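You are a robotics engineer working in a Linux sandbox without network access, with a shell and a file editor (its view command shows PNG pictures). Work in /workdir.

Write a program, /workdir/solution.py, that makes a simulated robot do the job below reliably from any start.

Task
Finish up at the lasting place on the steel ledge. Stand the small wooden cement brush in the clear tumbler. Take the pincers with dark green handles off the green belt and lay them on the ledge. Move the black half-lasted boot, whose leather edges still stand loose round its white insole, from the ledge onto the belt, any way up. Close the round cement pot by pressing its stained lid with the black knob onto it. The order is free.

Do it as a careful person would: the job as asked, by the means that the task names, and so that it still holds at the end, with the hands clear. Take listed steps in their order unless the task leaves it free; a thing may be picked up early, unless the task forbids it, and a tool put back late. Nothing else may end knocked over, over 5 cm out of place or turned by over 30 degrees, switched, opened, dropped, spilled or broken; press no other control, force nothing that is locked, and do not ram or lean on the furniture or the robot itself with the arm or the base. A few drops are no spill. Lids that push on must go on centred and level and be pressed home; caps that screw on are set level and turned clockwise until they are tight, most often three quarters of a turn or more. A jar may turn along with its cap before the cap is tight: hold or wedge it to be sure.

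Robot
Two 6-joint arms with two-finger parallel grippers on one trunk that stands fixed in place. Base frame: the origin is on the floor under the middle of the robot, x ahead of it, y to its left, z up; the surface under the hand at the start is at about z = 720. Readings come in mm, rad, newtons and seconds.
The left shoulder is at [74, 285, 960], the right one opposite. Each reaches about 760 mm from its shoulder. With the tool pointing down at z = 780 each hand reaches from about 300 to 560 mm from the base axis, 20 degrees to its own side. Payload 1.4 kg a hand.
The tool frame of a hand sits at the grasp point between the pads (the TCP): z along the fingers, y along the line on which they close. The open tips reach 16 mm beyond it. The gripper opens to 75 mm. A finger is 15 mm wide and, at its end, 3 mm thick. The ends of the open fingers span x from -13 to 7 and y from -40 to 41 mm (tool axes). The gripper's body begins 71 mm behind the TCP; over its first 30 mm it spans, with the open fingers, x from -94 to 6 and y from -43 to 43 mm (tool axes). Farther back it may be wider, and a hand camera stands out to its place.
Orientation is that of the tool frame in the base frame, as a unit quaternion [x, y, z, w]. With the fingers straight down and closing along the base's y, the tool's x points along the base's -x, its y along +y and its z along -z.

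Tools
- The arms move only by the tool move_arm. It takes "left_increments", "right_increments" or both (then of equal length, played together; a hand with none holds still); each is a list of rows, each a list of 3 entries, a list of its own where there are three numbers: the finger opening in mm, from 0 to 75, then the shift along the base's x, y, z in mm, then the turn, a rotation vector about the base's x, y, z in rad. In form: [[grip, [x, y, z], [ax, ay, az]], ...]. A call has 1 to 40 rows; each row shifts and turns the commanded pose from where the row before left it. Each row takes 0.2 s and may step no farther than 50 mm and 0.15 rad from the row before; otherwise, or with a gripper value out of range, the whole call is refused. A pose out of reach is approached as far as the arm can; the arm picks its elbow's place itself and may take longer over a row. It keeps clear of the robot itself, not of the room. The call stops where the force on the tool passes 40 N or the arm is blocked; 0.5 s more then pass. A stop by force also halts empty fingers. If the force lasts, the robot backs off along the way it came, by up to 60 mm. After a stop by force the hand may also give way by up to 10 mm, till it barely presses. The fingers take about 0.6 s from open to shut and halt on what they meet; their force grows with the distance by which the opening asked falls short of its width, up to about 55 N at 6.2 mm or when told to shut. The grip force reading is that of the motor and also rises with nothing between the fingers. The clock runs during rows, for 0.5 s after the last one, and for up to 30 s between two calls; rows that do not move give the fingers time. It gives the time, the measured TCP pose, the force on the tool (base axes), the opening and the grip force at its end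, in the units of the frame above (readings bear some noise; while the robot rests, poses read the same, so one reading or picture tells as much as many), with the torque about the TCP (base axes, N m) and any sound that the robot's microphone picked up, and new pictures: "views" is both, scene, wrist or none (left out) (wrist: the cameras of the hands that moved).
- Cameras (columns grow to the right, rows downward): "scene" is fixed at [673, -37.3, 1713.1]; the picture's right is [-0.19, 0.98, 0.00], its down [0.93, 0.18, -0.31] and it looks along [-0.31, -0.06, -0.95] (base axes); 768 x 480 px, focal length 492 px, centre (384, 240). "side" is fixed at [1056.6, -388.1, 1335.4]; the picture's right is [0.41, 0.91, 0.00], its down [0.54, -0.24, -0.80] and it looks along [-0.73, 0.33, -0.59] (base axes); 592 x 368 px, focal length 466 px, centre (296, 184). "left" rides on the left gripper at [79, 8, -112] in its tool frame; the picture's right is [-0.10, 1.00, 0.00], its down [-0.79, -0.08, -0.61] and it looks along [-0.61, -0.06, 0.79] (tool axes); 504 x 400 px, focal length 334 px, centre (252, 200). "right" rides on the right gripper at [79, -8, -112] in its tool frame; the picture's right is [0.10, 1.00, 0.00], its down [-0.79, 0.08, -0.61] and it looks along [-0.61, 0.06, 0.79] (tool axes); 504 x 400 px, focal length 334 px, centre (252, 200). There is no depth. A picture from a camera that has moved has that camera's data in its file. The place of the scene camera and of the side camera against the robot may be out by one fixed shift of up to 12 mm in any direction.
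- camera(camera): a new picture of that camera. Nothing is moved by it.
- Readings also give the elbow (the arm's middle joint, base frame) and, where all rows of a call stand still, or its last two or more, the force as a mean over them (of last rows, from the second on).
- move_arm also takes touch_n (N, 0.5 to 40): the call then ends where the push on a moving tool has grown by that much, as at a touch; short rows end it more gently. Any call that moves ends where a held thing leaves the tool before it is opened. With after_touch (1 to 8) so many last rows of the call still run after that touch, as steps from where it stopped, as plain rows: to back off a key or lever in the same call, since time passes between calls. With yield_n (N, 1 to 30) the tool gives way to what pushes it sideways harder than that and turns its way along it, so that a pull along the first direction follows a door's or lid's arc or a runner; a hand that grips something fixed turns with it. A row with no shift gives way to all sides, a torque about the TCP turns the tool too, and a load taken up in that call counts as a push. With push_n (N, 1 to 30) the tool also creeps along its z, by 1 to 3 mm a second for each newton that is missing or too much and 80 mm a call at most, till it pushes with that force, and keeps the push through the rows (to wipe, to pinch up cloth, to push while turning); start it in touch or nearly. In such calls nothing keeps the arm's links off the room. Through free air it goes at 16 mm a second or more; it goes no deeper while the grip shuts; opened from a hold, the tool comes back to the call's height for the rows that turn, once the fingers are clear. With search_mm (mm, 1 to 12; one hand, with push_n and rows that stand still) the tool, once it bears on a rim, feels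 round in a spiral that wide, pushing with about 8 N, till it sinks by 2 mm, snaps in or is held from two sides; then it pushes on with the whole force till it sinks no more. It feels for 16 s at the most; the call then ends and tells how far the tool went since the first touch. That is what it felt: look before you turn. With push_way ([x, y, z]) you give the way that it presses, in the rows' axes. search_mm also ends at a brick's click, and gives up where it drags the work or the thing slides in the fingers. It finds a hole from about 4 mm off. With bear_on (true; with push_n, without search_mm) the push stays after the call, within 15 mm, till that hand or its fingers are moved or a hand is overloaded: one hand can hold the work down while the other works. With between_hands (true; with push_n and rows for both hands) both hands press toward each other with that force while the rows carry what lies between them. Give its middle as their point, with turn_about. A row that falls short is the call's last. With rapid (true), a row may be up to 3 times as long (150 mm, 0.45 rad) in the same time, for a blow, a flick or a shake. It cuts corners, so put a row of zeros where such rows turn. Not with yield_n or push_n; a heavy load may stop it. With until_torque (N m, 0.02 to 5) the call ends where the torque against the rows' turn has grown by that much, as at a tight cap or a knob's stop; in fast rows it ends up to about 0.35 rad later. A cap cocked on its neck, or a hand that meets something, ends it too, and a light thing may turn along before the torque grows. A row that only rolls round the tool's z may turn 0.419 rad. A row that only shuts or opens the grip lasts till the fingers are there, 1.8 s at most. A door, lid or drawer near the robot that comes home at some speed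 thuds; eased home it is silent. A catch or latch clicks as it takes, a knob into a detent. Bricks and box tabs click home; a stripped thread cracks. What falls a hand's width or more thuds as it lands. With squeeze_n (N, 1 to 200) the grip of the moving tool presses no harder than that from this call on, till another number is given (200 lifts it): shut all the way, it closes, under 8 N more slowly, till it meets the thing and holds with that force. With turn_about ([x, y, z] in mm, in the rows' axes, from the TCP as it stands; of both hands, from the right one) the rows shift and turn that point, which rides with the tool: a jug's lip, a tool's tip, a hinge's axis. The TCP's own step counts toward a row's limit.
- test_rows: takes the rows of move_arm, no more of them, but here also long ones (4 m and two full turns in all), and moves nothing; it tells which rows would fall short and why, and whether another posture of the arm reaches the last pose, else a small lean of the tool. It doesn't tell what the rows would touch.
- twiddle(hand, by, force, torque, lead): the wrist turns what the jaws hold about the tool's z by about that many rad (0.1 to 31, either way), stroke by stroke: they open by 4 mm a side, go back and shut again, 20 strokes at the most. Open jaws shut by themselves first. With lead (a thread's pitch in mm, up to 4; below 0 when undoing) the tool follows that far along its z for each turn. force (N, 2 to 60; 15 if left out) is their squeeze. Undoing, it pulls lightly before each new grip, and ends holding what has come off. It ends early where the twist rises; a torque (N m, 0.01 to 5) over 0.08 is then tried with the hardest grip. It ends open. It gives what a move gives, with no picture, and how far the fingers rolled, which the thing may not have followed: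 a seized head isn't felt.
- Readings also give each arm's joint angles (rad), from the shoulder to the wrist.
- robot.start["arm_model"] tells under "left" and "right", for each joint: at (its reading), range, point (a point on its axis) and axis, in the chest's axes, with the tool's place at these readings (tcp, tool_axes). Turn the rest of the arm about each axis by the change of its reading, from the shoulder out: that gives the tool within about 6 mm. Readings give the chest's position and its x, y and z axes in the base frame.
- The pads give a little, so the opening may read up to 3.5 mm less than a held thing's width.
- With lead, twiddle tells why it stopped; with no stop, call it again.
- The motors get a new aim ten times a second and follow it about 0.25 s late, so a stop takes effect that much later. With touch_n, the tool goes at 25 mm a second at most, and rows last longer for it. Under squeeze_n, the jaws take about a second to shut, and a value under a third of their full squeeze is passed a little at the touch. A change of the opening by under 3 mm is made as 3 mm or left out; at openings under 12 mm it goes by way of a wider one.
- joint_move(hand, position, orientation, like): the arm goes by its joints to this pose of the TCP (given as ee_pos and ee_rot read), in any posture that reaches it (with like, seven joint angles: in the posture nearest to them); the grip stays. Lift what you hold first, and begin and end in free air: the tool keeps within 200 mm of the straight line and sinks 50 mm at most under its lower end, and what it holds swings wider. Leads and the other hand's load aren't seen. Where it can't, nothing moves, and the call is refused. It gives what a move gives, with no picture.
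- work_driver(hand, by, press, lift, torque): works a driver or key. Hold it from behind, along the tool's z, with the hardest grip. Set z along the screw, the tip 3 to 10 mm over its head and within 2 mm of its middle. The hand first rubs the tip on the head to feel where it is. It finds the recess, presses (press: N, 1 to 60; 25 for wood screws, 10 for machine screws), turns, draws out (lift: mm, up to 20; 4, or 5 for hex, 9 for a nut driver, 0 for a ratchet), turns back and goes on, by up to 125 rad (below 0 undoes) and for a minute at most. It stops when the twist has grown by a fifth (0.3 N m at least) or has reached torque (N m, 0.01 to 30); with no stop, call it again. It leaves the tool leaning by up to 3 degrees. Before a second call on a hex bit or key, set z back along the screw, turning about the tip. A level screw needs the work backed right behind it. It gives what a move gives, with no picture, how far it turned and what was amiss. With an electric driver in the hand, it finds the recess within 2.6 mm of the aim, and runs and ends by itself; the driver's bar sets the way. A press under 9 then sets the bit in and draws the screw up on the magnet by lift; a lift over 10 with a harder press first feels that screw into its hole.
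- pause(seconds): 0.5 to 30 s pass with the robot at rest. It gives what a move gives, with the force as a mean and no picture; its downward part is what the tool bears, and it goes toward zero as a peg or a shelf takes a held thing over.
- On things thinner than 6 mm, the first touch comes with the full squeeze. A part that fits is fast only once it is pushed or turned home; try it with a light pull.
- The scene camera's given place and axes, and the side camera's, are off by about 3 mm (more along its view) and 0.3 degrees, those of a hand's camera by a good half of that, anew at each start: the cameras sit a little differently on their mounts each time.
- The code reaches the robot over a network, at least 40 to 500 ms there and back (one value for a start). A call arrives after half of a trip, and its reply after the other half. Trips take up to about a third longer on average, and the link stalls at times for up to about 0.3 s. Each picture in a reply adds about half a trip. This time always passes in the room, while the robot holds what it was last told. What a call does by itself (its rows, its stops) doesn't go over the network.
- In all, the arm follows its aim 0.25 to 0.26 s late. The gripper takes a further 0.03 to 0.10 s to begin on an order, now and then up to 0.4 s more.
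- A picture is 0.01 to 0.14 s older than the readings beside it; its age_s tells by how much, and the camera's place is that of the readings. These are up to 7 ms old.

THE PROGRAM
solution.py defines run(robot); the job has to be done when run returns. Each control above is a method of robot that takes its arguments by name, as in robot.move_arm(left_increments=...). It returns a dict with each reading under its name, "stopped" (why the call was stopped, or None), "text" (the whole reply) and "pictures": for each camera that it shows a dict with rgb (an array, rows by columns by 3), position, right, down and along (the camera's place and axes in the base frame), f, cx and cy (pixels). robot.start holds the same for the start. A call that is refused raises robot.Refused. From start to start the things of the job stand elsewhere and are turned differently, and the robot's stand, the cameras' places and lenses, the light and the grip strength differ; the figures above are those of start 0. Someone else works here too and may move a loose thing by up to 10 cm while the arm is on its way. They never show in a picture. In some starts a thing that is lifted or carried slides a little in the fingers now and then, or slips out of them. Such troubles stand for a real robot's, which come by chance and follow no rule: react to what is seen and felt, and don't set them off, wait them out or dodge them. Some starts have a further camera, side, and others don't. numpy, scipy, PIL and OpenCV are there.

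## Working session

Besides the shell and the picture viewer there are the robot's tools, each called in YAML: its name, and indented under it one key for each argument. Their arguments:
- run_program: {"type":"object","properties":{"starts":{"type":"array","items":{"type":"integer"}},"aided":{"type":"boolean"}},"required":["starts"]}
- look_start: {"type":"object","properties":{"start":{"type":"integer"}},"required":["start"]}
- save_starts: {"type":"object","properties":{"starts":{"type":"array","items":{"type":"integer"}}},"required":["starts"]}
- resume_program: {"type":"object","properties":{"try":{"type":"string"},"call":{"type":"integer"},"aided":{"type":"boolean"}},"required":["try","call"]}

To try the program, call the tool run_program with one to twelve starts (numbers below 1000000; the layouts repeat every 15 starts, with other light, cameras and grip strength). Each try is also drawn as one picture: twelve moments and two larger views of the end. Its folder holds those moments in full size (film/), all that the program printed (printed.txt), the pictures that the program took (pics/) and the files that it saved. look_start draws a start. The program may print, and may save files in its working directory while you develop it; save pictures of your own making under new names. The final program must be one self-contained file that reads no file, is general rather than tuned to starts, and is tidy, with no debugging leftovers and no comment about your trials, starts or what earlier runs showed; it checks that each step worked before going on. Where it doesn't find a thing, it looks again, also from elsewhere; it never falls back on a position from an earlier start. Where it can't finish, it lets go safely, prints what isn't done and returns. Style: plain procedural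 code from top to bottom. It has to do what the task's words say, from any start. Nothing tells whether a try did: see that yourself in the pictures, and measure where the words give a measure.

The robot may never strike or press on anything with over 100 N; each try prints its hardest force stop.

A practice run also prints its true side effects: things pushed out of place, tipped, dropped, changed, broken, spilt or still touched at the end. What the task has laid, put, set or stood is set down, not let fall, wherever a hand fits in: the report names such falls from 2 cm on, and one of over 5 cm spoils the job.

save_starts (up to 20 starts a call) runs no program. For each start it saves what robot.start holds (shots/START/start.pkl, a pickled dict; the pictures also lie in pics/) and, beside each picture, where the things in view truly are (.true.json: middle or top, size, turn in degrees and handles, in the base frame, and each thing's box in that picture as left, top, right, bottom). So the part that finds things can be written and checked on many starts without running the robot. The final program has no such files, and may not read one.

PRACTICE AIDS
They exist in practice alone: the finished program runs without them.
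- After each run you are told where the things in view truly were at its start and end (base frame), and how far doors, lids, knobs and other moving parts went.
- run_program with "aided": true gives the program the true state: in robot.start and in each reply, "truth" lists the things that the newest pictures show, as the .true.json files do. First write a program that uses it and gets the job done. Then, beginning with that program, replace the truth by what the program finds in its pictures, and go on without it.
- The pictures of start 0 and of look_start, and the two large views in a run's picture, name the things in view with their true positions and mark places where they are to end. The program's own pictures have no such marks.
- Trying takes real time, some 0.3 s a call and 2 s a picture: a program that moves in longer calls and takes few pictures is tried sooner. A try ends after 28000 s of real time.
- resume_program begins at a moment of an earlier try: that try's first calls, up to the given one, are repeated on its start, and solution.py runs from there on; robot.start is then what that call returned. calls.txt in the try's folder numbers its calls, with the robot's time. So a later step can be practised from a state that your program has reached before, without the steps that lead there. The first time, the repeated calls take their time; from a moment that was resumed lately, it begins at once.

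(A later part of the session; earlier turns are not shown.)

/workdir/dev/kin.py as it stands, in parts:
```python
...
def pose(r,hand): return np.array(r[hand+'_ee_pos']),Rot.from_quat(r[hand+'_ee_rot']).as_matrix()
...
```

```bash
cd /workdir/dev
cat > p1_core.py <<'E'
import cv2
import numpy as np
from scipy.optimize import least_squares
from scipy.spatial.transform import Rotation

BELT_Z = 716.0
LEDGE_Z = 720.0
UP = np.array([0.0, 0.0, 1.0])
DOWN = np.diag([-1.0, 1.0, -1.0])
JOINTS = [0, 1, 3, 4, 5, 6]


# ---------------------------------------------------------------- geometry

def turn(vector):
    return cv2.Rodrigues(np.array(vector, float))[0]


def turn_of(matrix):
    return Rotation.from_matrix(matrix).as_rotvec()


def about_z(angle):
    return turn([0.0, 0.0, angle])


def heading(angle):
    return np.array([np.cos(angle), np.sin(angle), 0.0])


def wrap(angle):
    return (angle + np.pi) % (2 * np.pi) - np.pi


def attitude(yaw, out=0.0, side=0.0, roll=0.0):
    """Tool pointing down, rolled, then leaning to the left of and out along the heading yaw."""
    return about_z(yaw) @ turn([0, -out, 0]) @ turn([side, 0, 0]) @ about_z(roll) @ DOWN


# ---------------------------------------------------------------- arm model

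def make_arm(start, hand):
    model = start["arm_model"][hand]
    chest = np.array(start["chest position"])
    axes = np.array(model["axis"], float)[JOINTS]
    arm = {"hand": hand,
           "at": np.array(model["at"])[JOINTS],
           "range": np.array(model["range"])[JOINTS],
           "points": np.array(model["point"])[JOINTS] + chest,
           "axes": axes / np.linalg.norm(axes, axis=1)[:, None],
           "tcp": np.array(model["tcp"]) + chest,
           "tool": Rotation.from_matrix(np.array(model["tool_axes"]).T).as_matrix(),
           "error": np.zeros(13), "sightings": [], "grip": 75.0}
    take_readings(arm, start)
    arm["aim"] = arm["read"]
    return arm


def forward(arm, q, error=None):
    """TCP, tool axes, joint points and joint axes; error holds joint, tool and height offsets."""
    error = np.zeros(13) if error is None else error
    rot, shift, points, axes = np.eye(3), np.array([0.0, 0.0, error[12]]), [], []
    for point, axis, angle in zip(arm["points"], arm["axes"], q + error[:6] - arm["at"]):
        points.append(rot @ point + shift)
        axes.append(rot @ axis)
        step = turn(axis * angle)
        shift = shift + rot @ (point - step @ point)
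        rot = rot @ step
    tool = rot @ arm["tool"]
    return rot @ arm["tcp"] + shift + tool @ error[9:12], tool @ turn(error[6:9]), np.array(points), np.array(axes)


def inverse(arm, p, rot, q, error, margin=0.04):
    """Joint angles near q that reach the pose, or None."""
    low, high = arm["range"][:, 0] + margin, arm["range"][:, 1] - margin
    low[2] = 0.45
    last = np.inf
    for i in range(40):
        p_now, rot_now, points, axes = forward(arm, q, error)
        miss = np.r_[p - p_now, 200 * cv2.Rodrigues(rot @ rot_now.T)[0].ravel()]
        size = np.linalg.norm(miss)
        if size < 0.05:
            return q
        if i > 6 and size > 0.98 * last:
            break
        last = size
        jac = np.c_[np.cross(axes, p_now - points), 200 * axes].T
        step = np.linalg.solve(jac.T @ jac + 10 * np.eye(6), jac.T @ miss)
        q = np.clip(q + step * min(1.0, 0.5 / np.abs(step).max()), low, high)
    return None


def reach(arm, p, rot, margin=0.1):
    """Joint angles for a true pose, in the elbow-up posture, or None."""
    base = arm["points"][0]
    wrist = p - 240 * rot[:, 2] - 44 * rot[:, 0]
    swing = np.arctan2(wrist[1] - base[1], wrist[0] - base[0]) * arm["axes"][0, 2]
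    return inverse(arm, np.array(p, float), rot, np.array([swing, 0.6, 1.5, 0.8, 1.57, 0.0]), arm["error"], margin)


def take_readings(arm, reply):
    hand = arm["hand"]
    arm["read"] = (np.array(reply[hand + "_ee_pos"]), Rotation.from_quat(reply[hand + "_ee_rot"]).as_matrix())
    rough = np.array(reply[hand + "_joint angles"])[JOINTS]
    fine = inverse(arm, *arm["read"], rough, None, -0.1)
    arm["q"] = rough if fine is None else fine
    arm["width"] = reply[hand + "_width"]
    arm["force"] = np.array(reply[hand + "_contact_force"])


def where(arm):
    """The true TCP and tool axes."""
    return forward(arm, arm["q"], arm["error"])[:2]


# ---------------------------------------------------------------- moving

class Trouble(Exception):
    """A step cannot go on as planned."""


def play(robot, arm, poses, **options):
    """Run the commanded pose through the given poses (in the readings' terms), one a row."""
    rows, (p, rot) = [], arm["aim"]
    for p_next, rot_next in poses:
        shift, twist = p_next - p, turn_of(rot_next @ rot.T)
        parts = int(max(np.linalg.norm(shift) / 48, np.linalg.norm(twist) / 0.145)) + 1
        rows += [[float(arm["grip"]), (shift / parts).tolist(), (twist / parts).tolist()]] * parts
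        p, rot = p_next, rot_next
    for first in range(0, len(rows), 40):
        reply = robot.move_arm(**{arm["hand"] + "_increments": rows[first:first + 40]}, **options)
        take_readings(arm, reply)
        if reply["stopped"]:
            break
    astray = (np.linalg.norm(p - arm["read"][0]) > 25 or np.linalg.norm(turn_of(rot @ arm["read"][1].T)) > 0.08)
    arm["aim"] = arm["read"] if reply["stopped"] or astray else (p, rot)
    return reply


def line(arm, q, p, rot, step):
    """Joint angles along the straight way from q to a true pose, or None."""
    p0, rot0 = forward(arm, q, arm["error"])[:2]
    twist = turn_of(rot @ rot0.T)
    count = int(max(np.linalg.norm(p - p0), 280 * np.linalg.norm(twist)) / step) + 1
    path = []
    for share in np.arange(1, count + 1) / count:
        q = inverse(arm, p0 + share * (p - p0), turn(share * twist) @ rot0, q, arm["error"])
        if q is None:
            return None
        path.append(q)
    return path


def follow(robot, arm, path, keep_lead=False, **options):
    """Move through joint angles; keep_lead keeps the command's present lead over the reading."""
    lead, lead_rot = np.zeros(3), np.eye(3)
    if keep_lead:
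        lead, lead_rot = arm["aim"][0] - arm["read"][0], arm["aim"][1] @ arm["read"][1].T
    poses = [forward(arm, q)[:2] for q in path]
    return play(robot, arm, [(p + lead, lead_rot @ rot) for p, rot in poses], **options)


def go(robot, arm, p, rot, step=30.0, keep_lead=False, **options):
    path = line(arm, arm["q"], np.array(p, float), rot, step)
    if path is None:
        raise Trouble("a pose is out of reach")
    return follow(robot, arm, path, keep_lead, **options)


def settle(robot, arm, p, rot, within=1.0, tries=5):
    """Work the joints' friction off until the tool rests at the pose."""
    for _ in range(tries):
        p_now, rot_now = where(arm)
        if np.linalg.norm(p - p_now) < within and np.linalg.norm(turn_of(rot @ rot_now.T)) < 0.012 * within:
            break
        go(robot, arm, p, rot, keep_lead=True)


def grip(robot, arm, opening, rows=3, **options):
    arm["grip"] = opening
    return play(robot, arm, [arm["aim"]] * rows, **options)

E
cat > p2_calib.py <<'E'

# ---------------------------------------------------------------- cameras

def blur(image, sigma):
    return cv2.GaussianBlur(np.float32(image), (0, 0), sigma)


def make_view(picture):
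    axes = Rotation.from_matrix(np.c_[picture["right"], picture["down"], picture["along"]]).as_matrix()
    return {"rgb": np.float32(picture["rgb"]), "at": np.array(picture["position"], float), "axes": axes,
            "f": picture["f"], "middle": np.array([picture["cx"], picture["cy"]]) - 0.5}


def project(view, points):
    local = (points - view["at"]) @ view["axes"]
    return view["middle"] + view["f"] * local[..., :2] / np.maximum(local[..., 2:], 1.0)


def onto_level(view, pixels, z):
    flat = (np.asarray(pixels, float) - view["middle"]) / view["f"]
    rays = np.concatenate([flat, np.ones_like(flat[..., :1])], -1) @ view["axes"].T
    return view["at"] + rays * (z - view["at"][2]) / rays[..., 2:]


def grid_to_picture(view, grid, z):
    """Homography from a level grid (x0, y0, cell, rows along x, columns along y) to the picture."""
    x0, y0, cell = grid[:3]
    lens = np.array([[view["f"], 0, view["middle"][0]], [0, view["f"], view["middle"][1]], [0, 0, 1]])
    return lens @ view["axes"].T @ np.c_[[0, cell, 0], [cell, 0, 0], np.array([x0, y0, z]) - view["at"]]


def flatten(view, image, grid, z):
    """The image as seen from straight above, true to scale at the height z."""
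    return cv2.warpPerspective(np.float32(image), grid_to_picture(view, grid, z), (grid[4], grid[3]),
                               flags=cv2.INTER_LINEAR | cv2.WARP_INVERSE_MAP)


def grid_points(grid, z):
    x, y = np.meshgrid(grid[0] + grid[2] * np.arange(grid[3]), grid[1] + grid[2] * np.arange(grid[4]), indexing="ij")
    return np.stack([x, y, np.full_like(x, z)], -1)


def greenness(view):
    """About 1 on the bare belt and about 0 on anything grey, black or brown."""
    if "green" not in view:
        rgb = blur(view["rgb"], 0.7) + 6
        over_red, over_blue = np.log(rgb[..., 1] / rgb[..., 0]), np.log(rgb[..., 1] / rgb[..., 2])
        sure = (over_red > 0.35) & (over_blue > -0.2) & (over_blue < 0.4) & (rgb[..., 1] > 45)
        if sure.sum() < 200:
            view["green"] = np.zeros_like(over_red)
        else:
            hue = np.clip(2.5 - np.abs(over_blue - np.median(over_blue[sure])) / 0.1, 0, 1)
            light = np.clip(rgb[..., 1] / np.median(rgb[..., 1][sure]) * 5 - 1.5, 0, 1)
            view["green"] = np.clip(over_red / np.median(over_red[sure]), 0, 1) * hue * light
    return view["green"]


# ---------------------------------------------------------------- calibration by the belt's grain

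BELT_GRID = (340.0, -720.0, 2.0, 320, 480)


def belt_grain(view):
    """The belt's fine mottling on BELT_GRID, and where it is seen."""
    if "bare" not in view:
        other = np.uint8(greenness(view) < 0.55)
        _, labels, stats, _ = cv2.connectedComponentsWithStats(other)
        view["bare"] = (other == 0) | (stats[:, cv2.CC_STAT_AREA] < 40)[labels]
        view["light"] = np.log(blur(view["rgb"] @ np.float32([0.25, 0.45, 0.3]), view.get("soften", 0.3)) + 3)
    seen = np.uint8(flatten(view, view["bare"], BELT_GRID, BELT_Z) > 0.99)
    seen = np.float32(cv2.erode(seen, np.ones((7, 7), np.uint8)))
    grain, weight = flatten(view, view["light"], BELT_GRID, BELT_Z) * seen, blur(seen, 6) + 1e-4
    for _ in range(2):
        grain = grain - seen * blur(grain, 6) / weight
    return np.tanh(blur(grain, 1) / (blur(seen, 1) + 1e-4) / 0.04) * seen, seen


def swung(view, shift, twist, pivot):
    rot = turn(twist)
    return dict(view, at=pivot + rot @ (view["at"] - pivot) + shift, axes=rot @ view["axes"])


def match_roughly(view, chart, tcp, spread):
    """Try turns of the hand about the TCP, and all small shifts, for the best fit to the chart."""
    grain, seen = belt_grain(view)
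    points = grid_points(BELT_GRID, BELT_Z)
    near = seen * chart[1] * (np.linalg.norm(points - view["at"], axis=2) < 1.7 * (view["at"][2] - BELT_Z))
    if near.sum() < 2500:
        return None
    cells, slack = np.argwhere(near), 16
    low, high = cells.min(0), cells.max(0) + 1
    window = (*points[tuple(low)][:2], BELT_GRID[2], *(high - low))
    around = np.pad(chart[0], slack)[low[0]:high[0] + 2 * slack, low[1]:high[1] + 2 * slack]
    to_grid = np.linalg.inv(grid_to_picture(view, BELT_GRID, BELT_Z))
    best = (-1.0, None)
    steps = [np.arange(-(spread // size), spread // size + 1) * size for size in (2.5, 2.0, 1.5)]
    for twist in np.radians(np.stack(np.meshgrid(*steps), -1).reshape(-1, 3)):
        trial = swung(view, 0, twist, tcp)
        patch = cv2.warpPerspective(grain * near, to_grid @ grid_to_picture(trial, window, BELT_Z),
                                    (window[4], window[3]), flags=cv2.INTER_LINEAR | cv2.WARP_INVERSE_MAP)
        _, score, _, (column, row) = cv2.minMaxLoc(cv2.matchTemplate(around, patch, cv2.TM_CCORR_NORMED))
        if score > best[0]:
            best = (score, swung(trial, BELT_GRID[2] * np.array([row - slack, column - slack, 0]), [0, 0, 0], tcp))
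    return best[1]


def match_finely(view, chart):
    """Gauss-Newton fit of the camera's pose to the chart; None unless the grain agrees."""
    points, chart_slope = grid_points(BELT_GRID, BELT_Z), np.stack(np.gradient(chart[0], BELT_GRID[2]), -1)
    for _ in range(12):
        grain, seen = belt_grain(view)
        both = cv2.erode(np.uint8(seen * chart[1]), np.ones((3, 3), np.uint8)) > 0
        if both.sum() < 2500:
            return None
        grain = grain * chart[0][both].std() / grain[both].std()
        rays = points[both] - view["at"]
        moves = np.stack([np.broadcast_to(e, rays.shape) for e in np.eye(3)] + [np.cross(e, rays) for e in np.eye(3)], 1)
        moves = moves[..., :2] - rays[:, None, :2] * moves[..., 2:] / rays[:, None, 2:]
        slope = (chart_slope + np.stack(np.gradient(grain, BELT_GRID[2]), -1))[both] / 2
        jac, miss = np.einsum("nkd,nd->nk", moves, slope), (grain - chart[0])[both]
        weighted = jac / (1 + (miss / (2 * miss.std())) ** 2)[:, None]
        step = 1.5 * np.linalg.solve(weighted.T @ jac, weighted.T @ miss)
        view = swung(view, step[:3], step[3:], view["at"])
        if np.linalg.norm(step[:3]) < 0.05:
            break
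    return view if np.corrcoef(grain[both], chart[0][both])[0, 1] > 0.42 else None


def shifted_scene(scene_at, shift, point):
    """Where a point measured against the belt lies if the scene camera is off by shift."""
    return scene_at + shift + (point - scene_at) * (1 + shift[2] / (scene_at[2] - BELT_Z))


def fit_errors(arm, scene_at=None):
    """Fit the arm's errors to its sightings; given the scene camera's place, return its shift too."""
    spread = np.r_[np.radians([0.7, 0.7, 0.7, 2, 2, 3]), np.radians([2, 2, 2]), 4, 4, 4, 2, 8, 8, 8]

    def misses(scaled):
        values, out = scaled * spread, [scaled]
        for q, mount, mount_axes, at, axes in arm["sightings"]:
            p, rot = forward(arm, q, values[:13])[:2]
            at = at if scene_at is None else shifted_scene(scene_at, values[13:], at)
            rot_seen = axes @ mount_axes.T
            out += [(at - rot_seen @ mount - p) / 0.8, turn_of(rot_seen @ rot.T) / 0.004]
        return np.concatenate(out)

    values = least_squares(misses, np.r_[arm["error"], 0, 0, 0] / spread, loss="soft_l1", f_scale=2.0).x * spread
    arm["error"] = values[:13]
    return values[13:]


def hand_view(robot, arm):
    """A new picture of the hand's camera, placed where that camera truly is."""
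    view = make_view(robot.camera(camera=arm["hand"])["pictures"][arm["hand"]])
    p, rot = arm["read"]
    view["mount"], view["mount_axes"], view["soften"] = (view["at"] - p) @ rot, rot.T @ view["axes"], 0.8
    return place_view(view, arm)


def place_view(view, arm):
    p, rot = where(arm)
    view["at"], view["axes"] = p + rot @ view["mount"], rot @ view["mount_axes"]
    return view


def sight_belt(arm, view, chart):
    """Add the hand's pose, as the belt's grain shows it, to the arm's sightings."""
    spread = (8.0, 3.0, 2.0)[len(arm["sightings"])] if len(arm["sightings"]) < 3 else 0.0
    found = match_roughly(view, chart, where(arm)[0], spread)
    found = found and match_finely(found, chart)
    if found:
        arm["sightings"].append((arm["q"], view["mount"], view["mount_axes"], found["at"], found["axes"]))
    return bool(found)


def scene_view(robot, shift, frames=1):
    views = [make_view(robot.camera(camera="scene")["pictures"]["scene"]) for _ in range(frames)]
    return dict(views[0], rgb=np.mean([view["rgb"] for view in views], 0), at=views[0]["at"] + shift)

E
cat > /tmp/a.py <<'E'
import pickle,time
exec(open('/workdir/dev/p1_core.py').read()+open('/workdir/dev/p2_calib.py').read())
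np.set_printoptions(suppress=True,precision=1,linewidth=200)
for s in range(4):
  t0=time.time()
  L=pickle.load(open(f'/workdir/runs/003_start{s}/log.pkl','rb'))
  scs=[make_view(r['pictures']['scene']) for n,k,r in L[1:] if 'scene' in r['pictures']]
  sc=dict(scs[0],rgb=np.mean([v['rgb'] for v in scs],0));chart=belt_grain(sc)
  arm=make_arm(L[0][2],'right');ok=[];pe=[]
  for n,k,r in L[1:]:
    if 'right' in r['pictures']:
        take_readings(arm,r);view=make_view(r['pictures']['right']);p,rot=arm['read']
        view["mount"], view["mount_axes"], view["soften"] = (view["at"] - p) @ rot, rot.T @ view["axes"], 0.8
        place_view(view,arm);ok.append(int(sight_belt(arm,view,chart)))
        if ok[-1]:
            q,mo,ma,at,ax=arm['sightings'][-1];p,rot=where(arm);rs=ax@ma.T
            pe.append(np.r_[at-rs@mo-p,np.degrees(turn_of(rs@rot.T))])
        if len(ok)<=6:fit_errors(arm)
  print(s,ok,'pred after 6',np.sqrt((np.array(pe[6:])**2).mean(0)))
  sh=fit_errors(arm,sc['at']);print(' shift',sh,np.degrees(arm['error'][:9]),arm['error'][9:],time.time()-t0)
  # scene shift by truth: project the true lid knob and pincer pivot
  import json
  print(' mean tcp err',np.mean([forward(arm,x[0],arm['error'])[0]-forward(arm,x[0])[0] for x in arm['sightings']],0))
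E
python3 /tmp/a.py
```

```text
0 [1, 1, 1, 1, 1, 1, 1, 1, 1, 1, 1, 1, 1, 1, 1, 1, 1, 1, 1, 1, 1, 1] pred after 6 [1.3 2.1 1.4 0.3 0.2 0.3]
 shift [-9.2 -2.3 -5.7] [-0.5 -0.2  0.7 -0.6 -0.8 -2.1  0.2 -0.1 -0.6] [-1.2 -1.7 -0.5 -0.4] 3.857344627380371
 mean tcp err [ 0.3 -4.8 -1.5]
1 [1, 1, 1, 1, 1, 1, 1, 1, 1, 1, 1, 1, 1, 1, 1, 1, 1, 1, 1, 1, 1, 1] pred after 6 [1.1 2.1 1.3 0.2 0.2 0.1]
 shift [6.3 0.5 4.1] [-0.2 -0.   0.  -1.4 -0.   1.3  0.2  0.1  0.6] [-1.  -0.4 -0.2 -0.7] 4.000540018081665
 mean tcp err [ 6.2 -0.5 -0.7]
2 [1, 1, 1, 1, 1, 1, 1, 1, 1, 1, 1, 1, 1, 1, 1, 1, 1, 1, 1, 1, 1, 1] pred after 6 [1.9 2.3 1.2 0.4 0.2 0.2]
 shift [ 3.8 -9.4  0.9] [ 0.6 -0.2  0.5  0.   1.2 -2.2  0.1 -0.3 -0.6] [ 1.2 -1.6 -4.  -2.9] 4.298421621322632
 mean tcp err [-3.7 -2.  -0. ]
3 [1, 1, 1, 1, 1, 1, 1, 1, 1, 1, 1, 1, 1, 1, 1, 1, 1, 1, 1, 1, 1, 1] pred after 6 [3.1 4.4 4.6 0.2 0.2 0.4]
 shift [ 10.1  -2.9 -14.2] [ 0.5  0.1  3.  -8.3  0.7 -2.3  0.3 -0.2 -0.7] [-0.7 -1.4 -2.8 10.2] 4.570817232131958
 mean tcp err [20.  -0.6  0.4]
```

```bash
cd /workdir/dev; cat >> /tmp/a.py <<'E'
  pickle.dump((arm,sc['at']),open(f'/tmp/arm{s}.pkl','wb'))
E
python3 /tmp/a.py >/dev/null
cat > /tmp/b.py <<'E'
import pickle,time
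exec(open('/workdir/dev/p1_core.py').read()+open('/workdir/dev/p2_calib.py').read())
np.set_printoptions(suppress=True,precision=1,linewidth=200)
for s in range(4):
  arm,S=pickle.load(open(f'/tmp/arm{s}.pkl','rb'));print('start',s)
  for name in('joint','joint+tool','joint+scale','joint+tool+scale','joint+tool+scale+grav','joint+tool+scale+slope','joint+tool+scale+rot'):
    A=[];b=[]
    for q,mo,ma,at,ax in arm['sightings']:
        p,R,P,a=forward(arm,q);rs=ax@ma.T;dp=at-rs@mo-p;dr=turn_of(rs@R.T)
        Jq=np.c_[np.cross(a,p-P),a*200].T*np.pi/180
        cols=[np.r_[np.eye(3),np.zeros((3,3))],Jq];pri=[20]*3+[4]*6
        if 'tool' in name: cols+=[np.r_[np.zeros((3,3)),R*200*np.pi/180],np.r_[R,np.zeros((3,3))]];pri+=[.3]*3+[2]*3
        if 'scale' in name: cols.append(np.r_[at-[S[0],S[1],716],0,0,0][:,None]/100);pri+=[1]
        if 'rot' in name: cols.append(np.c_[np.cross(np.eye(3),p-[480,-300,716]),np.eye(3)*200].T*np.pi/180);pri+=[.3]*3
        if 'slope' in name: cols.append(Jq*(q-[0,.7,1.3,1.1,1.57,0]));pri+=[1]*6
        if 'grav' in name:
            cols.append(Jq[:,1:5]*(np.cross(p-R[:,2]*100-P[1:5],[0,0,-1])*a[1:5]).sum(1)/400);pri+=[3]*4
        A.append(np.hstack(cols));b.append(np.r_[dp,dr*200])
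    A=np.vstack(A);b=np.concatenate(b)
    x=np.linalg.solve(A.T@A+np.diag(.6**2/np.array(pri)**2),A.T@b);res=(b-A@x).reshape(-1,6).std(0)
    print('  ',name,'res',res[:3],np.degrees(res[3:]/200).round(2).tolist(),'x',x[:3],x[3:9],x[9:])
  if s==3:
    for q,mo,ma,at,ax in arm['sightings'][:12]:
        p,R,P,a=forward(arm,q);rs=ax@ma.T;dp=at-rs@mo-p;dr=turn_of(rs@R.T)
        print(np.degrees(q).round(0),dp,np.degrees(dr),np.degrees(np.linalg.solve(np.c_[np.cross(a,p-P),a].T,np.r_[dp,dr])))
E
python3 /tmp/b.py
```

```text
start 0
   joint res [0.7 1.1 1.1] [0.25, 0.11, 0.22] x [7.3 0.6 1.5] [-0.6 -0.   0.4 -0.6 -0.6 -2.8] []
   joint+tool res [0.5 1.  1. ] [0.25, 0.12, 0.21] x [7.5 0.8 1.8] [-0.6 -0.1  0.9 -1.  -0.7 -2.7] [ 0.2 -0.   0.  -1.1 -1.1 -1.2]
   joint+scale res [0.6 1.1 1.1] [0.25, 0.11, 0.22] x [ 9.3  2.3 -1.1] [-0.7 -0.2  0.3 -0.4 -0.6 -2.8] [0.5]
   joint+tool+scale res [0.4 1.  1. ] [0.25, 0.13, 0.21] x [ 9.7  2.6 -0.1] [-0.6 -0.3  0.9 -0.8 -0.8 -2.8] [ 0.2 -0.1  0.  -1.3 -1.3 -0.6  0.6]
   joint+tool+scale+grav res [0.5 1.  1. ] [0.25, 0.12, 0.21] x [10.2  2.7 -1.7] [-0.6 -0.7  1.3 -0.5 -0.7 -2.8] [ 0.1 -0.1  0.  -1.2 -1.2 -0.6  0.6  0.3 -0.8  1.4  0.3]
   joint+tool+scale+slope res [0.4 1.  1. ] [0.25, 0.11, 0.18] x [ 9.   1.7 -2.3] [-0.6 -0.4  0.2 -0.1 -0.8 -2.8] [ 0.2 -0.1  0.  -0.7 -1.4 -0.1  0.3  0.1  0.5  0.3 -0.3 -0.2 -0.3]
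   joint+tool+scale+rot res [0.4 1.  1. ] [0.21, 0.12, 0.21] x [11.7  1.9  3.6] [-0.6  0.3  1.  -1.  -0.9 -2.7] [ 0.1 -0.1  0.  -1.5 -1.6 -0.8  0.6 -0.2 -0.5 -0. ]
start 1
   joint res [0.5 1.2 0.9] [0.23, 0.18, 0.14] x [-5.2  0.  -1.1] [-0.2  0.1 -0.1 -1.3  0.2  1.9] []
   joint+tool res [0.3 1.1 0.8] [0.23, 0.15, 0.12] x [-5.7 -0.5 -2.7] [-0.2 -0.2  0.  -1.2 -0.1  1.9] [ 0.2  0.1  0.  -1.2 -0.9 -0.3]
   joint+scale res [0.4 1.1 0.9] [0.23, 0.18, 0.14] x [-6.1 -0.1  1.5] [-0.2  0.2 -0.1 -1.5  0.2  1.9] [-0.5]
   joint+tool+scale res [0.3 1.  0.8] [0.23, 0.15, 0.12] x [-6.  -0.5 -1.4] [-0.2 -0.1  0.  -1.3 -0.1  1.9] [ 0.2  0.1  0.  -1.  -0.9 -0.5 -0.3]
   joint+tool+scale+grav res [0.4 1.  0.8] [0.21, 0.12, 0.13] x [-5.1 -0.6 -3.7] [-0.1 -1.   0.7 -0.9 -0.   2. ] [ 0.2  0.2  0.  -0.7 -0.9  0.1 -0.2  0.6 -1.2  2.7  1.8]
   joint+tool+scale+slope res [0.3 1.  0.8] [0.21, 0.13, 0.12] x [-5.3 -0.6 -4.4] [-0.1 -0.4 -0.3 -0.7 -0.   1.9] [ 0.2  0.1  0.  -1.  -1.   0.3 -0.3  0.   0.4  0.1 -0.3 -0.4 -0.1]
   joint+tool+scale+rot res [0.4 1.  0.7] [0.22, 0.17, 0.12] x [-5.  -1.6 -1. ] [-0.2  0.   0.  -1.2 -0.2  2. ] [ 0.2  0.1  0.  -1.  -1.1 -0.6 -0.2 -0.2 -0.2  0. ]
start 2
   joint res [0.8 1.2 0.9] [0.26, 0.19, 0.18] x [-5.6  9.6  0.6] [ 0.5 -0.3  0.8 -0.3  1.3 -3. ] []
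   joint+tool res [0.4 0.9 0.9] [0.25, 0.16, 0.15] x [-3.4  9.5 -5. ] [ 0.6 -0.3  0.4  0.3  1.2 -2.8] [ 0.1 -0.3  0.   0.9 -1.1 -4.4]
   joint+scale res [0.8 1.2 0.9] [0.26, 0.19, 0.18] x [-4.3  9.4 -1.7] [ 0.5 -0.4  0.7 -0.1  1.3 -3. ] [0.4]
   joint+tool+scale res [0.4 0.9 0.9] [0.25, 0.16, 0.15] x [-3.   9.4 -5.6] [ 0.6 -0.3  0.3  0.4  1.2 -2.8] [ 0.1 -0.3  0.   0.9 -1.1 -4.3  0.1]
   joint+tool+scale+grav res [0.4 0.9 0.8] [0.25, 0.15, 0.15] x [-2.9  9.5 -6.2] [ 0.6 -0.4  0.4  0.6  1.2 -2.9] [ 0.2 -0.3  0.   0.8 -1.3 -4.2  0.1  0.1 -0.3  1.6 -0.6]
   joint+tool+scale+slope res [0.4 0.9 0.8] [0.25, 0.17, 0.13] x [-3.4  9.5 -7.4] [ 0.6 -0.3 -0.3  1.   1.2 -2.8] [ 0.1 -0.3  0.   1.2 -1.2 -3.9 -0.   0.   0.3  0.2 -0.3 -0.1 -0.1]
   joint+tool+scale+rot res [0.4 0.9 0.9] [0.19, 0.15, 0.15] x [-1.1 10.  -0.7] [ 0.6  0.4  0.3  0.3  1.3 -2.9] [ 0.2 -0.2 -0.   0.8 -0.9 -4.3  0.1  0.2 -0.6 -0. ]
start 3
   joint res [3.2 1.6 1.5] [0.21, 0.27, 0.34] x [-14.7   2.4  28.6] [  0.6   0.8   4.6 -10.9   1.   -2.8] []
   joint+tool res [3.1 1.6 1.6] [0.2, 0.28, 0.32] x [-13.8   2.7  26.2] [  0.6   0.7   4.6 -10.7   0.8  -2.8] [ 0.3 -0.   0.   0.3 -1.3 -2.3]
   joint+scale res [2.9 1.6 1.7] [0.21, 0.27, 0.34] x [-11.4   2.6  21.7] [  0.6   0.4   4.4 -10.1   1.   -2.8] [1.]
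   joint+tool+scale res [2.9 1.6 1.7] [0.22, 0.28, 0.32] x [-10.9   2.8  20.7] [ 0.6  0.4  4.2 -9.8  0.8 -2.8] [ 0.3 -0.2  0.  -0.3 -1.3 -0.5  1.1]
   joint+tool+scale+grav res [2.4 1.6 1.3] [0.19, 0.28, 0.32] x [-4.1  2.1  2.4] [ 0.7 -4.7  4.8 -7.8  0.8 -2.7] [ 0.4 -0.   0.  -1.3 -1.1 -1.4  2.1  3.1 -0.9  2.7  1.1]
   joint+tool+scale+slope res [2.  1.5 1. ] [0.19, 0.32, 0.32] x [  2.1   1.9 -10.8] [ 0.7 -3.1  4.4 -6.5  0.9 -2.7] [ 0.3 -0.3 -0.  -3.5 -0.4 -0.4  3.8 -0.4  0.7 -1.7 -2.8 -0.6 -0. ]
   joint+tool+scale+rot res [2.9 1.6 1.7] [0.22, 0.28, 0.33] x [-11.2   2.1  20.1] [ 0.6  0.4  4.2 -9.8  0.7 -2.7] [ 0.2 -0.2  0.  -0.4 -1.6 -0.6  1.1 -0.2  0.1  0. ]
[  3.  43.  65.  57. 108.   6.] [7.6 0.5 5.5] [-1.  -4.3  2.8] [ 0.5 -3.8  5.8 -7.2  0.6 -2.7]
[ 21.  32.  89.  52. 106.   6.] [5.5 8.7 3.5] [ 0.2 -4.9  2.8] [ 1.6 -3.1  4.2 -6.   1.4 -1.4]
[ -2.  34.  74.  61. 107.  32.] [3.1 1.7 5.3] [-1.6 -4.6  3. ] [ 0.9 -4.8  6.8 -7.4  1.  -2.5]
[ -7.  36.  69.  71.  78. -21.] [7.  0.1 0.1] [-2.3 -6.3  3.1] [ 0.9 -5.   7.2 -8.3  1.3 -2.3]
[ 12.  60.  44.  71. 105. -31.] [15.1  8.2  0.1] [-0.1 -4.3  3.6] [ 1.  -2.4  4.6 -7.1  0.7 -2.7]
[-12.  33.  82.  53.  86. -44.] [ 5.1 -5.   6.9] [-2.8 -5.4  2.7] [ 0.1 -4.6  6.3 -7.3  1.  -2.9]
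[-33.  16. 105.  49.  66. -16.] [ -1.1 -11.7   4.3] [-4.9 -4.9  2.7] [-0.9 -4.1  3.8 -4.8  0.9 -4.2]
[14. 39. 65. 65. 89. -7.] [6.5 7.3 3.7] [-0.3 -6.1  3.1] [ 1.4 -4.8  7.3 -8.3  1.4 -2. ]
[ 15.  29.  92.  52. 103.   5.] [6.5 6.1 3.3] [-0.1 -5.   2.8] [ 1.4 -3.3  4.2 -6.1  1.3 -1.6]
[  3.  34.  86.  58. 108.   7.] [5.1 2.7 3.3] [-0.7 -4.6  3. ] [ 1.  -4.   5.1 -6.3  0.8 -2.2]
[  9.  36.  85.  45. 108.   7.] [4.3 4.8 7. ] [-1.  -4.7  2.5] [ 1.2 -3.9  5.4 -6.5  1.4 -1.7]
[ 1. 38. 74. 53. 88. -0.] [5.4 1.6 6.3] [-1.8 -5.7  2.8] [ 0.9 -4.7  6.6 -7.5  1.3 -2.4]
```

```bash
cd /workdir/dev; cat > /tmp/c.py <<'E'
import pickle,numpy as np
for s in range(4):
  L=pickle.load(open(f'/workdir/runs/003_start{s}/log.pkl','rb'))
  print(s,[r['pictures']['right']['age_s'] for n,k,r in L[1:] if 'right' in r['pictures']][:8])
E
python3 /tmp/c.py
cat >> base.py <<'E'
class Rec:
    def __init__(s,robot): s.robot=robot;s.start=robot.start;s.Refused=robot.Refused;s.log=[('start',{},robot.start)];s.last=robot.start
    def __getattr__(s,n):
        def f(**k):
            r=getattr(s.robot,n)(**k);s.log.append((n,k,r));s.last=r;return r
        return f
E
cat > dbg.py <<'E'

import pickle
np.set_printoptions(suppress=True,precision=1,linewidth=200)
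class Rec:
    def __init__(s,robot): s.robot=robot;s.start=robot.start;s.Refused=robot.Refused;s.log=[('start',{},robot.start)];s.last=robot.start;s.T={}
    def __getattr__(s,n):
        def f(**k):
            r=getattr(s.robot,n)(**k);s.log.append((n,k,r));s.last=r
            for t in r.get('truth') or []: s.T[t['name']]=t
            return r
        return f
    def save(s): pickle.dump(s.log,open('log.pkl','wb'))
    def tr(s,name,cams=('scene','side','right')):
        for c in cams:
            r=s.camera(camera=c)
            for t in r['truth']:
                if t['name']==name: return t
def tshort(t): return None if t is None else (t['centre'],t['yaw'],t['tilt'])
def st(robot,arm,tag=''):
    p,R=where(arm);r=[x[2] for x in robot.log if 'time' in x[2]][-1]
    print(len(robot.log)-1,tag,p,'z',R[:,2].round(2),'F',arm['force'],'w',arm['width'],r['stopped'] or '',[ (k,v) for k,v in r.items() if 'sound' in k or 'heard' in k or 'felt' in k] or '')
E
cat > exp3.py <<'E'
def run(robot):
    robot=Rec(robot);rng=np.random.default_rng(1)
    left=make_arm(robot.start,'left');arm=make_arm(robot.start,'right')
    go(robot,left,[250,330,980],DOWN,45);go(robot,left,[170,560,980],attitude(1.1),45)
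    go(robot,arm,[200,-560,980],attitude(-1.0),45)
    scene=scene_view(robot,0,3);chart=belt_grain(scene);n=0
    go(robot,arm,[330,-400,960],attitude(-.3),45)
    while n<24:
        p=np.array([rng.uniform(280,620),rng.uniform(-500,-60),rng.uniform(850,950)])
        yaw=np.arctan2(p[1]+300,p[0]-60)
        R=attitude(yaw,rng.uniform(-.35,.6),rng.uniform(-.6,.6),rng.uniform(-1.7,1.7)*(rng.random()<.6))
        cam=p+R@[79,0,-112];a=R@[-.45,0,.89];t=cam+a*(716-cam[2])/a[2]
        if not(480<t[0]<800 and -500<t[1]<-100) or reach(arm,p,R) is None:continue
        try: go(robot,arm,p,R,45)
        except Trouble: continue
        q0=arm['q'];take_readings(arm,robot.pause(seconds=.5));v=hand_view(robot,arm);n+=1
        if n<5:print(np.degrees(arm['q']-q0).round(2).tolist())
    robot.save()
E
cat p1_core.py p2_calib.py dbg.py exp3.py > ../solution.py
```

```text
0 [0.039, 0.042, 0.049, 0.047, 0.03, 0.049, 0.042, 0.041]
1 [0.031, 0.05, 0.022, 0.05, 0.049, 0.031, 0.039, 0.024]
2 [0.033, 0.017, 0.032, 0.039, 0.024, 0.018, 0.036, 0.04]
3 [0.031, 0.042, 0.023, 0.037, 0.041, 0.033, 0.037, 0.045]
```

run_program:
  starts: [3,5]
  aided: true

```text
start 3: the program ran to its end; ended at 120 s after 79 calls; force stops 0; side effects: none; picture: runs/004_start3/film.png
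truly, at the start (base frame, mm): cement brush middle [457.0, -310.0, 720.0], turned 0.0 degrees; tea glass top [233.0, 29.0, 732.0], turned 1.0 degrees; lasting pincers middle [600.0, -210.0, 724.0], turned 110.0 degrees; steel ledge top [307.0, 350.0, 720.0], turned 0.0 degrees; half-lasted boot middle [330.0, -181.0, 755.0], turned -89.0 degrees; cement pot middle [330.0, -379.0, 751.0], turned -102.0 degrees; outer ball margin of the first open boot middle [247.0, -203.0, 799.0], turned to 72.0 degrees (shut 0.0, open 125.0); tumbler middle [233.0, 29.0, 766.0], turned 1.0 degrees; outer heel margin of the first open boot middle [246.0, -130.0, 790.0], turned to 72.0 degrees (shut 0.0, open 125.0); inner ball margin of the first open boot middle [241.0, -209.0, 731.0], turned to 72.0 degrees (shut 0.0, open 125.0); inner heel margin of the first open boot middle [241.0, -135.0, 730.0], turned to 72.0 degrees (shut 0.0, open 125.0); cement pot lid middle [510.0, -400.0, 733.0], turned 0.0 degrees; lasted boot middle [516.0, 116.0, 749.0], turned 84.0 degrees; green pincer handle middle [626.0, -208.0, 724.0], turned to 12.9 degrees (shut 0.0, open 32.0)
truly, at the end (base frame, mm): cement brush middle [457.0, -310.0, 720.0], turned 0.0 degrees; tea glass top [233.0, 29.0, 732.0], turned 1.0 degrees; lasting pincers middle [600.0, -210.0, 724.0], turned 110.0 degrees; steel ledge top [307.0, 350.0, 720.0], turned 0.0 degrees; half-lasted boot middle [330.0, -181.0, 755.0], turned -89.0 degrees; cement pot middle [330.0, -379.0, 751.0], turned -102.0 degrees; cement pot lid middle [510.0, -400.0, 733.0], turned 0.0 degrees; start button middle [551.0, -717.0, 788.0], slid to -0.0 (shut 0.0, open 4.0); belt direction switch middle [614.0, -726.0, 792.0], turned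 to -40.0 degrees (shut -40.0, open 40.0); stop button middle [551.0, -783.0, 788.0], slid to -0.0 (shut 0.0, open 4.0); outer ball margin of the first open boot middle [247.0, -203.0, 799.0], turned to 72.0 degrees (shut 0.0, open 125.0); green pincer handle middle [626.0, -208.0, 724.0], turned to 12.9 degrees (shut 0.0, open 32.0); inner ball margin of the first open boot middle [241.0, -209.0, 731.0], turned to 72.0 degrees (shut 0.0, open 125.0); belt speed dial middle [614.0, -825.0, 792.0], turned to -60.0 degrees (shut -60.0, open 60.0); outer heel margin of the first open boot middle [246.0, -130.0, 790.0], turned to 72.0 degrees (shut 0.0, open 125.0); lasted boot middle [526.0, 446.0, 779.0], turned -19.0 degrees
truly, parts that move: outer ball margin of the first open boot turns from 0 (shut) to 125 (open) degrees: 72 at the start, 72 to 72 on the way, 72 at the end; outer heel margin of the first open boot turns from 0 (shut) to 125 (open) degrees: 72 at the start, 72 to 72 on the way, 72 at the end; inner ball margin of the first open boot turns from 0 (shut) to 125 (open) degrees: 72 at the start, 72 to 72 on the way, 72 at the end; inner heel margin of the first open boot turns from 0 (shut) to 125 (open) degrees: 72 at the start, 72 to 72 on the way, 72 at the end; green pincer handle turns from 0 (shut) to 32 (open) degrees: 12.9 at the start, 12.9 to 12.9 on the way, 12.9 at the end; start button slides from 0 (shut) to 4 (open) mm: -0 at the start, -0 to -0 on the way, -0 at the end; belt direction switch turns from -40 (shut) to 40 (open) degrees: -40 at the start, -40 to -40 on the way, -40 at the end; stop button slides from 0 (shut) to 4 (open) mm: -0 at the start, -0 to -0 on the way, -0 at the end
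[0.09, -0.01, 0.06, -0.16, 0.15, 0.06]
[0.03, -0.09, 0.1, -0.02, 0.02, 0.03]
[0.0, 0.03, -0.04, 0.02, 0.0, 0.0]
[0.0, 0.0, 0.0, 0.0, 0.0, 0.0]

start 5: the program ran to its end; ended at 113 s after 79 calls; force stops 0; side effects: none; picture: runs/004_start5/film.png
truly, at the start (base frame, mm): cement brush middle [507.0, -260.0, 720.0], turned 0.0 degrees; tea glass top [410.0, 115.0, 732.0], turned -100.0 degrees; lasting pincers middle [585.0, -131.0, 724.0], turned -81.0 degrees; steel ledge top [357.0, 400.0, 720.0], turned 0.0 degrees; half-lasted boot middle [380.0, -131.0, 755.0], turned -89.0 degrees; cement pot middle [352.0, -341.0, 751.0], turned -95.0 degrees; outer heel margin of the first open boot middle [296.0, -80.0, 790.0], turned to 72.0 degrees (shut 0.0, open 125.0); outer ball margin of the first open boot middle [297.0, -153.0, 799.0], turned to 72.0 degrees (shut 0.0, open 125.0); inner heel margin of the first open boot middle [291.0, -85.0, 730.0], turned to 72.0 degrees (shut 0.0, open 125.0); tumbler middle [410.0, 115.0, 766.0], turned -100.0 degrees; cement pot lid middle [560.0, -350.0, 733.0], turned 0.0 degrees; inner ball margin of the first open boot middle [291.0, -159.0, 731.0], turned to 72.0 degrees (shut 0.0, open 125.0); green pincer handle middle [559.0, -128.0, 724.0], turned to 12.9 degrees (shut 0.0, open 32.0); lasted boot middle [566.0, 166.0, 749.0], turned 84.0 degrees; start button middle [601.0, -667.0, 788.0], slid to -0.0 (shut 0.0, open 4.0)
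truly, at the end (base frame, mm): cement brush middle [507.0, -260.0, 720.0], turned 0.0 degrees; tea glass top [410.0, 115.0, 732.0], turned -100.0 degrees; lasting pincers middle [585.0, -131.0, 724.0], turned -81.0 degrees; steel ledge top [357.0, 400.0, 720.0], turned 0.0 degrees; half-lasted boot middle [380.0, -131.0, 755.0], turned -89.0 degrees; cement pot middle [352.0, -341.0, 751.0], turned -95.0 degrees; cement pot lid middle [560.0, -350.0, 733.0], turned 0.0 degrees; start button middle [601.0, -667.0, 788.0], slid to -0.0 (shut 0.0, open 4.0); belt direction switch middle [664.0, -676.0, 792.0], turned to -40.0 degrees (shut -40.0, open 40.0); stop button middle [601.0, -733.0, 788.0], slid to -0.0 (shut 0.0, open 4.0); outer ball margin of the first open boot middle [297.0, -153.0, 799.0], turned to 72.0 degrees (shut 0.0, open 125.0); inner ball margin of the first open boot middle [291.0, -159.0, 731.0], turned to 72.0 degrees (shut 0.0, open 125.0); green pincer handle middle [559.0, -128.0, 724.0], turned to 12.9 degrees (shut 0.0, open 32.0); outer heel margin of the first open boot middle [296.0, -80.0, 790.0], turned to 72.0 degrees (shut 0.0, open 125.0); inner heel margin of the first open boot middle [291.0, -85.0, 730.0], turned to 72.0 degrees (shut 0.0, open 125.0)
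truly, parts that move: outer heel margin of the first open boot turns from 0 (shut) to 125 (open) degrees: 72 at the start, 72 to 72 on the way, 72 at the end; outer ball margin of the first open boot turns from 0 (shut) to 125 (open) degrees: 72 at the start, 72 to 72 on the way, 72 at the end; inner heel margin of the first open boot turns from 0 (shut) to 125 (open) degrees: 72 at the start, 72 to 72 on the way, 72 at the end; inner ball margin of the first open boot turns from 0 (shut) to 125 (open) degrees: 72 at the start, 72 to 72 on the way, 72 at the end; green pincer handle turns from 0 (shut) to 32 (open) degrees: 12.9 at the start, 12.9 to 12.9 on the way, 12.9 at the end; start button slides from 0 (shut) to 4 (open) mm: -0 at the start, -0 to -0 on the way, -0 at the end; belt direction switch turns from -40 (shut) to 40 (open) degrees: -40 at the start, -40 to -40 on the way, -40 at the end; stop button slides from 0 (shut) to 4 (open) mm: -0 at the start, -0 to -0 on the way, -0 at the end
[0.02, -0.02, 0.02, -0.01, 0.01, 0.02]
[0.03, 0.06, -0.05, 0.12, 0.0, -0.11]
[0.01, 0.13, -0.3, 0.17, 0.0, 0.01]
[0.09, -0.06, 0.03, 0.06, 0.05, 0.08]
```

```bash
cd /workdir/dev; cat > /tmp/a.py <<'E'
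import pickle,time
exec(open('/workdir/dev/p1_core.py').read()+open('/workdir/dev/p2_calib.py').read())
np.set_printoptions(suppress=True,precision=1,linewidth=200)
for s,o in((3,13),(5,15)):
  L=pickle.load(open(f'/workdir/runs/004_start{s}/log.pkl','rb'))
  scs=[make_view(r['pictures']['scene']) for n,k,r in L[1:] if 'scene' in r['pictures']]
  sc=dict(scs[0],rgb=np.mean([v['rgb'] for v in scs],0));chart=belt_grain(sc)
  arm=make_arm(L[0][2],'right');ok=[];pe=[]
  for n,k,r in L[1:]:
    if 'time' in r: take_readings(arm,r)
    if 'right' in r['pictures']:
        view=make_view(r['pictures']['right']);p,rot=arm['read']
        view["mount"], view["mount_axes"], view["soften"] = (view["at"] - p) @ rot, rot.T @ view["axes"], 0.8
        place_view(view,arm);ok.append(int(sight_belt(arm,view,chart)))
        fit_errors(arm)
  print(s,ok)
  pickle.dump((arm,sc['at']),open(f'/tmp/arm{o}.pkl','wb'))
E
python3 /tmp/a.py; sed -i 's/for s in range(4):/for s in (13,15):/; s/if s==3:/if s==13:/; s/\[:12\]/[:24]/' /tmp/b.py; python3 /tmp/b.py
```

```text
3 [0, 0, 1, 0, 1, 0, 1, 1, 1, 1, 1, 1, 1, 0, 1, 1, 1, 1, 1, 1, 1, 1, 1, 1]
5 [1, 1, 1, 0, 1, 1, 1, 1, 0, 1, 1, 0, 1, 0, 1, 1, 1, 1, 1, 1, 1, 0, 1, 1]
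start 13
   joint res [1.9 1.2 0.8] [0.26, 0.22, 0.24] x [-16.1   5.2  15.4] [ 0.1  0.6  1.9 -8.   1.  -3.1] []
   joint+tool res [1.7 1.  0.9] [0.23, 0.19, 0.22] x [-15.    4.5  12. ] [ 0.1  0.5  1.9 -7.7  0.9 -3.1] [ 0.2 -0.2 -0.  -0.5  0.4 -2.5]
   joint+scale res [1.9 1.2 0.8] [0.26, 0.22, 0.24] x [-16.    5.3  15.3] [ 0.1  0.6  1.9 -8.   1.  -3.1] [0.]
   joint+tool+scale res [1.7 1.  0.9] [0.23, 0.19, 0.22] x [-14.8   4.6  11.8] [ 0.1  0.4  1.9 -7.7  0.9 -3.1] [ 0.2 -0.2 -0.  -0.7  0.4 -2.4  0.1]
   joint+tool+scale+grav res [1.6 1.  0.9] [0.21, 0.17, 0.21] x [-13.    5.2   8.4] [ 0.1 -1.   2.7 -7.4  0.8 -3.2] [ 0.2 -0.  -0.  -0.5  0.3 -2.1  0.3  0.9 -1.   1.4  1.9]
   joint+tool+scale+slope res [1.5 0.9 0.7] [0.2, 0.21, 0.2] x [-8.6  5.   3.5] [ 0.1 -0.9  3.2 -7.6  0.9 -3.2] [ 0.2 -0.2 -0.  -2.3  0.5 -2.6  1.6 -0.3 -0.  -0.9 -0.7 -0.3 -0.1]
   joint+tool+scale+rot res [1.7 1.  0.9] [0.23, 0.19, 0.22] x [-14.5   4.3  12.4] [ 0.1  0.5  1.9 -7.7  0.8 -3.1] [ 0.2 -0.2 -0.  -0.7  0.4 -2.4  0.1 -0.  -0.1 -0. ]
[ -7.  35.  68.  69.  90. -45.] [ 8.  -1.2  3.7] [-1.7 -5.5  3.3] [ 0.4 -4.7  6.9 -7.9  0.6 -3. ]
[ 12.  16.  97.  48. 100.  13.] [4.9 4.2 8. ] [-0.9 -5.4  2.5] [ 1.3 -3.8  3.9 -5.6  1.5 -1.8]
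[ 8. 48. 57. 79. 73. 80.] [ 6.1  5.1 -2.5] [-0.  -6.4  3.5] [ 0.9 -3.4  5.8 -7.9  1.1 -2.6]
[-16.   9. 125.  28.  79. -23.] [ 4.2 -3.7  9. ] [-3.8 -5.5  2.5] [ 0.6 -4.7  4.2 -5.4  1.4 -2.5]
[ 23.  30.  93.  61. 122.  90.] [ 3.1 10.4  2.6] [ 0.5 -3.7  2.6] [ 1.7 -2.5  3.2 -4.8  1.  -0.9]
[-10.  39.  87.  25.  78.  67.] [-1.1  0.2 10.2] [-3.7 -5.5  2.2] [ 0.5 -4.4  6.6 -7.7  1.5 -2.8]
[ 33.  38.  78.  46. 122.  72.] [ 0.4 12.9  8.5] [ 0.3 -3.9  2.3] [ 1.8 -2.4  3.2 -5.   1.6 -1.2]
[ 14.  36.  93.  34. 125.  13.] [1.8 8.9 9.8] [-0.8 -3.7  2.2] [ 1.7 -3.1  3.8 -4.7  1.5 -1.2]
[-12.  48.  56.  66.  96.   2.] [13.  -3.7  1.5] [-2.  -4.3  3.6] [ 0.4 -2.4  4.  -6.5  0.5 -3.4]
[  4.  35.  79.  49. 105.   2.] [4.3 2.  7.6] [-1.4 -4.8  2.6] [ 0.9 -4.3  6.1 -7.   1.2 -2.2]
[ 6. 28. 97. 37. 86. -1.] [6.4 2.1 7.3] [-1.7 -5.9  2.4] [ 1.1 -3.8  4.7 -6.5  1.7 -1.9]
[  1.  47.  73.  36. 119. -38.] [2.9 3.5 8.9] [-1.7 -4.1  2.6] [ 0.8 -4.4  7.6 -8.7  0.8 -2.8]
[ 44.  22.  99.  66. 123.  17.] [ 1.2 16.5 -0.3] [ 2.2 -3.4  2.7] [ 2.6 -1.5  1.3 -3.8  0.8 -0. ]
[ 18.  15. 110.  38.  88.  -1.] [6.5 7.9 6.7] [-0.2 -6.1  2.8] [ 1.9 -3.4  3.4 -5.6  1.7 -1.5]
[ 13.  11. 115.  32. 119.  25.] [ 2.7  8.7 10.9] [-1.1 -4.2  2.3] [ 2.2 -3.3  2.7 -3.8  1.8 -1. ]
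[ 5. 32. 81. 65. 77. -5.] [ 6.3  3.3 -0.9] [-0.9 -6.6  3.1] [ 1.3 -4.4  5.8 -7.5  1.4 -2. ]
[ -24.   27.  103.   23.   55. -103.] [ 1.3 -4.6 16.9] [-4.6 -5.9  2. ] [-0.3 -4.1  4.9 -6.   0.6 -3.5]
[-9. 44. 74. 64. 65. 10.] [ 5.4 -3.  -4.5] [-2.2 -6.9  2.8] [ 0.4 -4.3  6.7 -8.5  1.2 -2.6]
[-35.  45.  72.  59.  65.   3.] [ -1.2 -11.5  -1.2] [-4.8 -5.   3. ] [-0.7 -4.   6.2 -7.3  0.8 -4.1]
start 15
   joint res [1.2 1.6 1.4] [0.34, 0.32, 0.29] x [ 1.3  3.6 -0.9] [-0.3  0.1 -0.1  1.   0.   2.3] []
   joint+tool res [0.8 1.2 0.9] [0.33, 0.31, 0.28] x [-0.2  0.9 -0.4] [-0.2  0.2 -0.1  1.1 -0.   2.3] [ 0.1 -0.2 -0.  -1.9  2.7  0.8]
   joint+scale res [1.3 1.6 1.4] [0.34, 0.32, 0.29] x [ 1.2  3.3 -0.7] [-0.3  0.1 -0.1  1.   0.   2.3] [-0.1]
   joint+tool+scale res [0.8 1.2 1. ] [0.33, 0.31, 0.27] x [-0.3  2.2 -1.1] [-0.3  0.   0.1  1.1 -0.   2.3] [ 0.1 -0.2 -0.  -2.4  2.6  1.1  0.3]
   joint+tool+scale+grav res [0.6 1.1 0.9] [0.35, 0.22, 0.26] x [-0.3  1.6 -1.9] [-0.2 -0.2  0.6  1.6 -0.   2.4] [ 0.1 -0.1 -0.  -1.5  2.7  1.9  0.2  0.2 -1.6  3.9  1.4]
   joint+tool+scale+slope res [0.7 1.1 1. ] [0.34, 0.21, 0.27] x [-0.2  3.3 -5.1] [-0.2 -0.4 -0.1  1.5  0.   2.4] [ 0.1 -0.2 -0.  -2.8  2.6  1.9  0.8 -0.1 -0.1 -0.4 -0.8 -0.2 -0.1]
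   joint+tool+scale+rot res [0.8 1.2 0.8] [0.26, 0.31, 0.28] x [2.2 2.3 3.1] [-0.3  0.7 -0.   1.1 -0.1  2.3] [ 0.1 -0.1 -0.  -2.5  2.5  1.   0.4 -0.  -0.7 -0. ]
```

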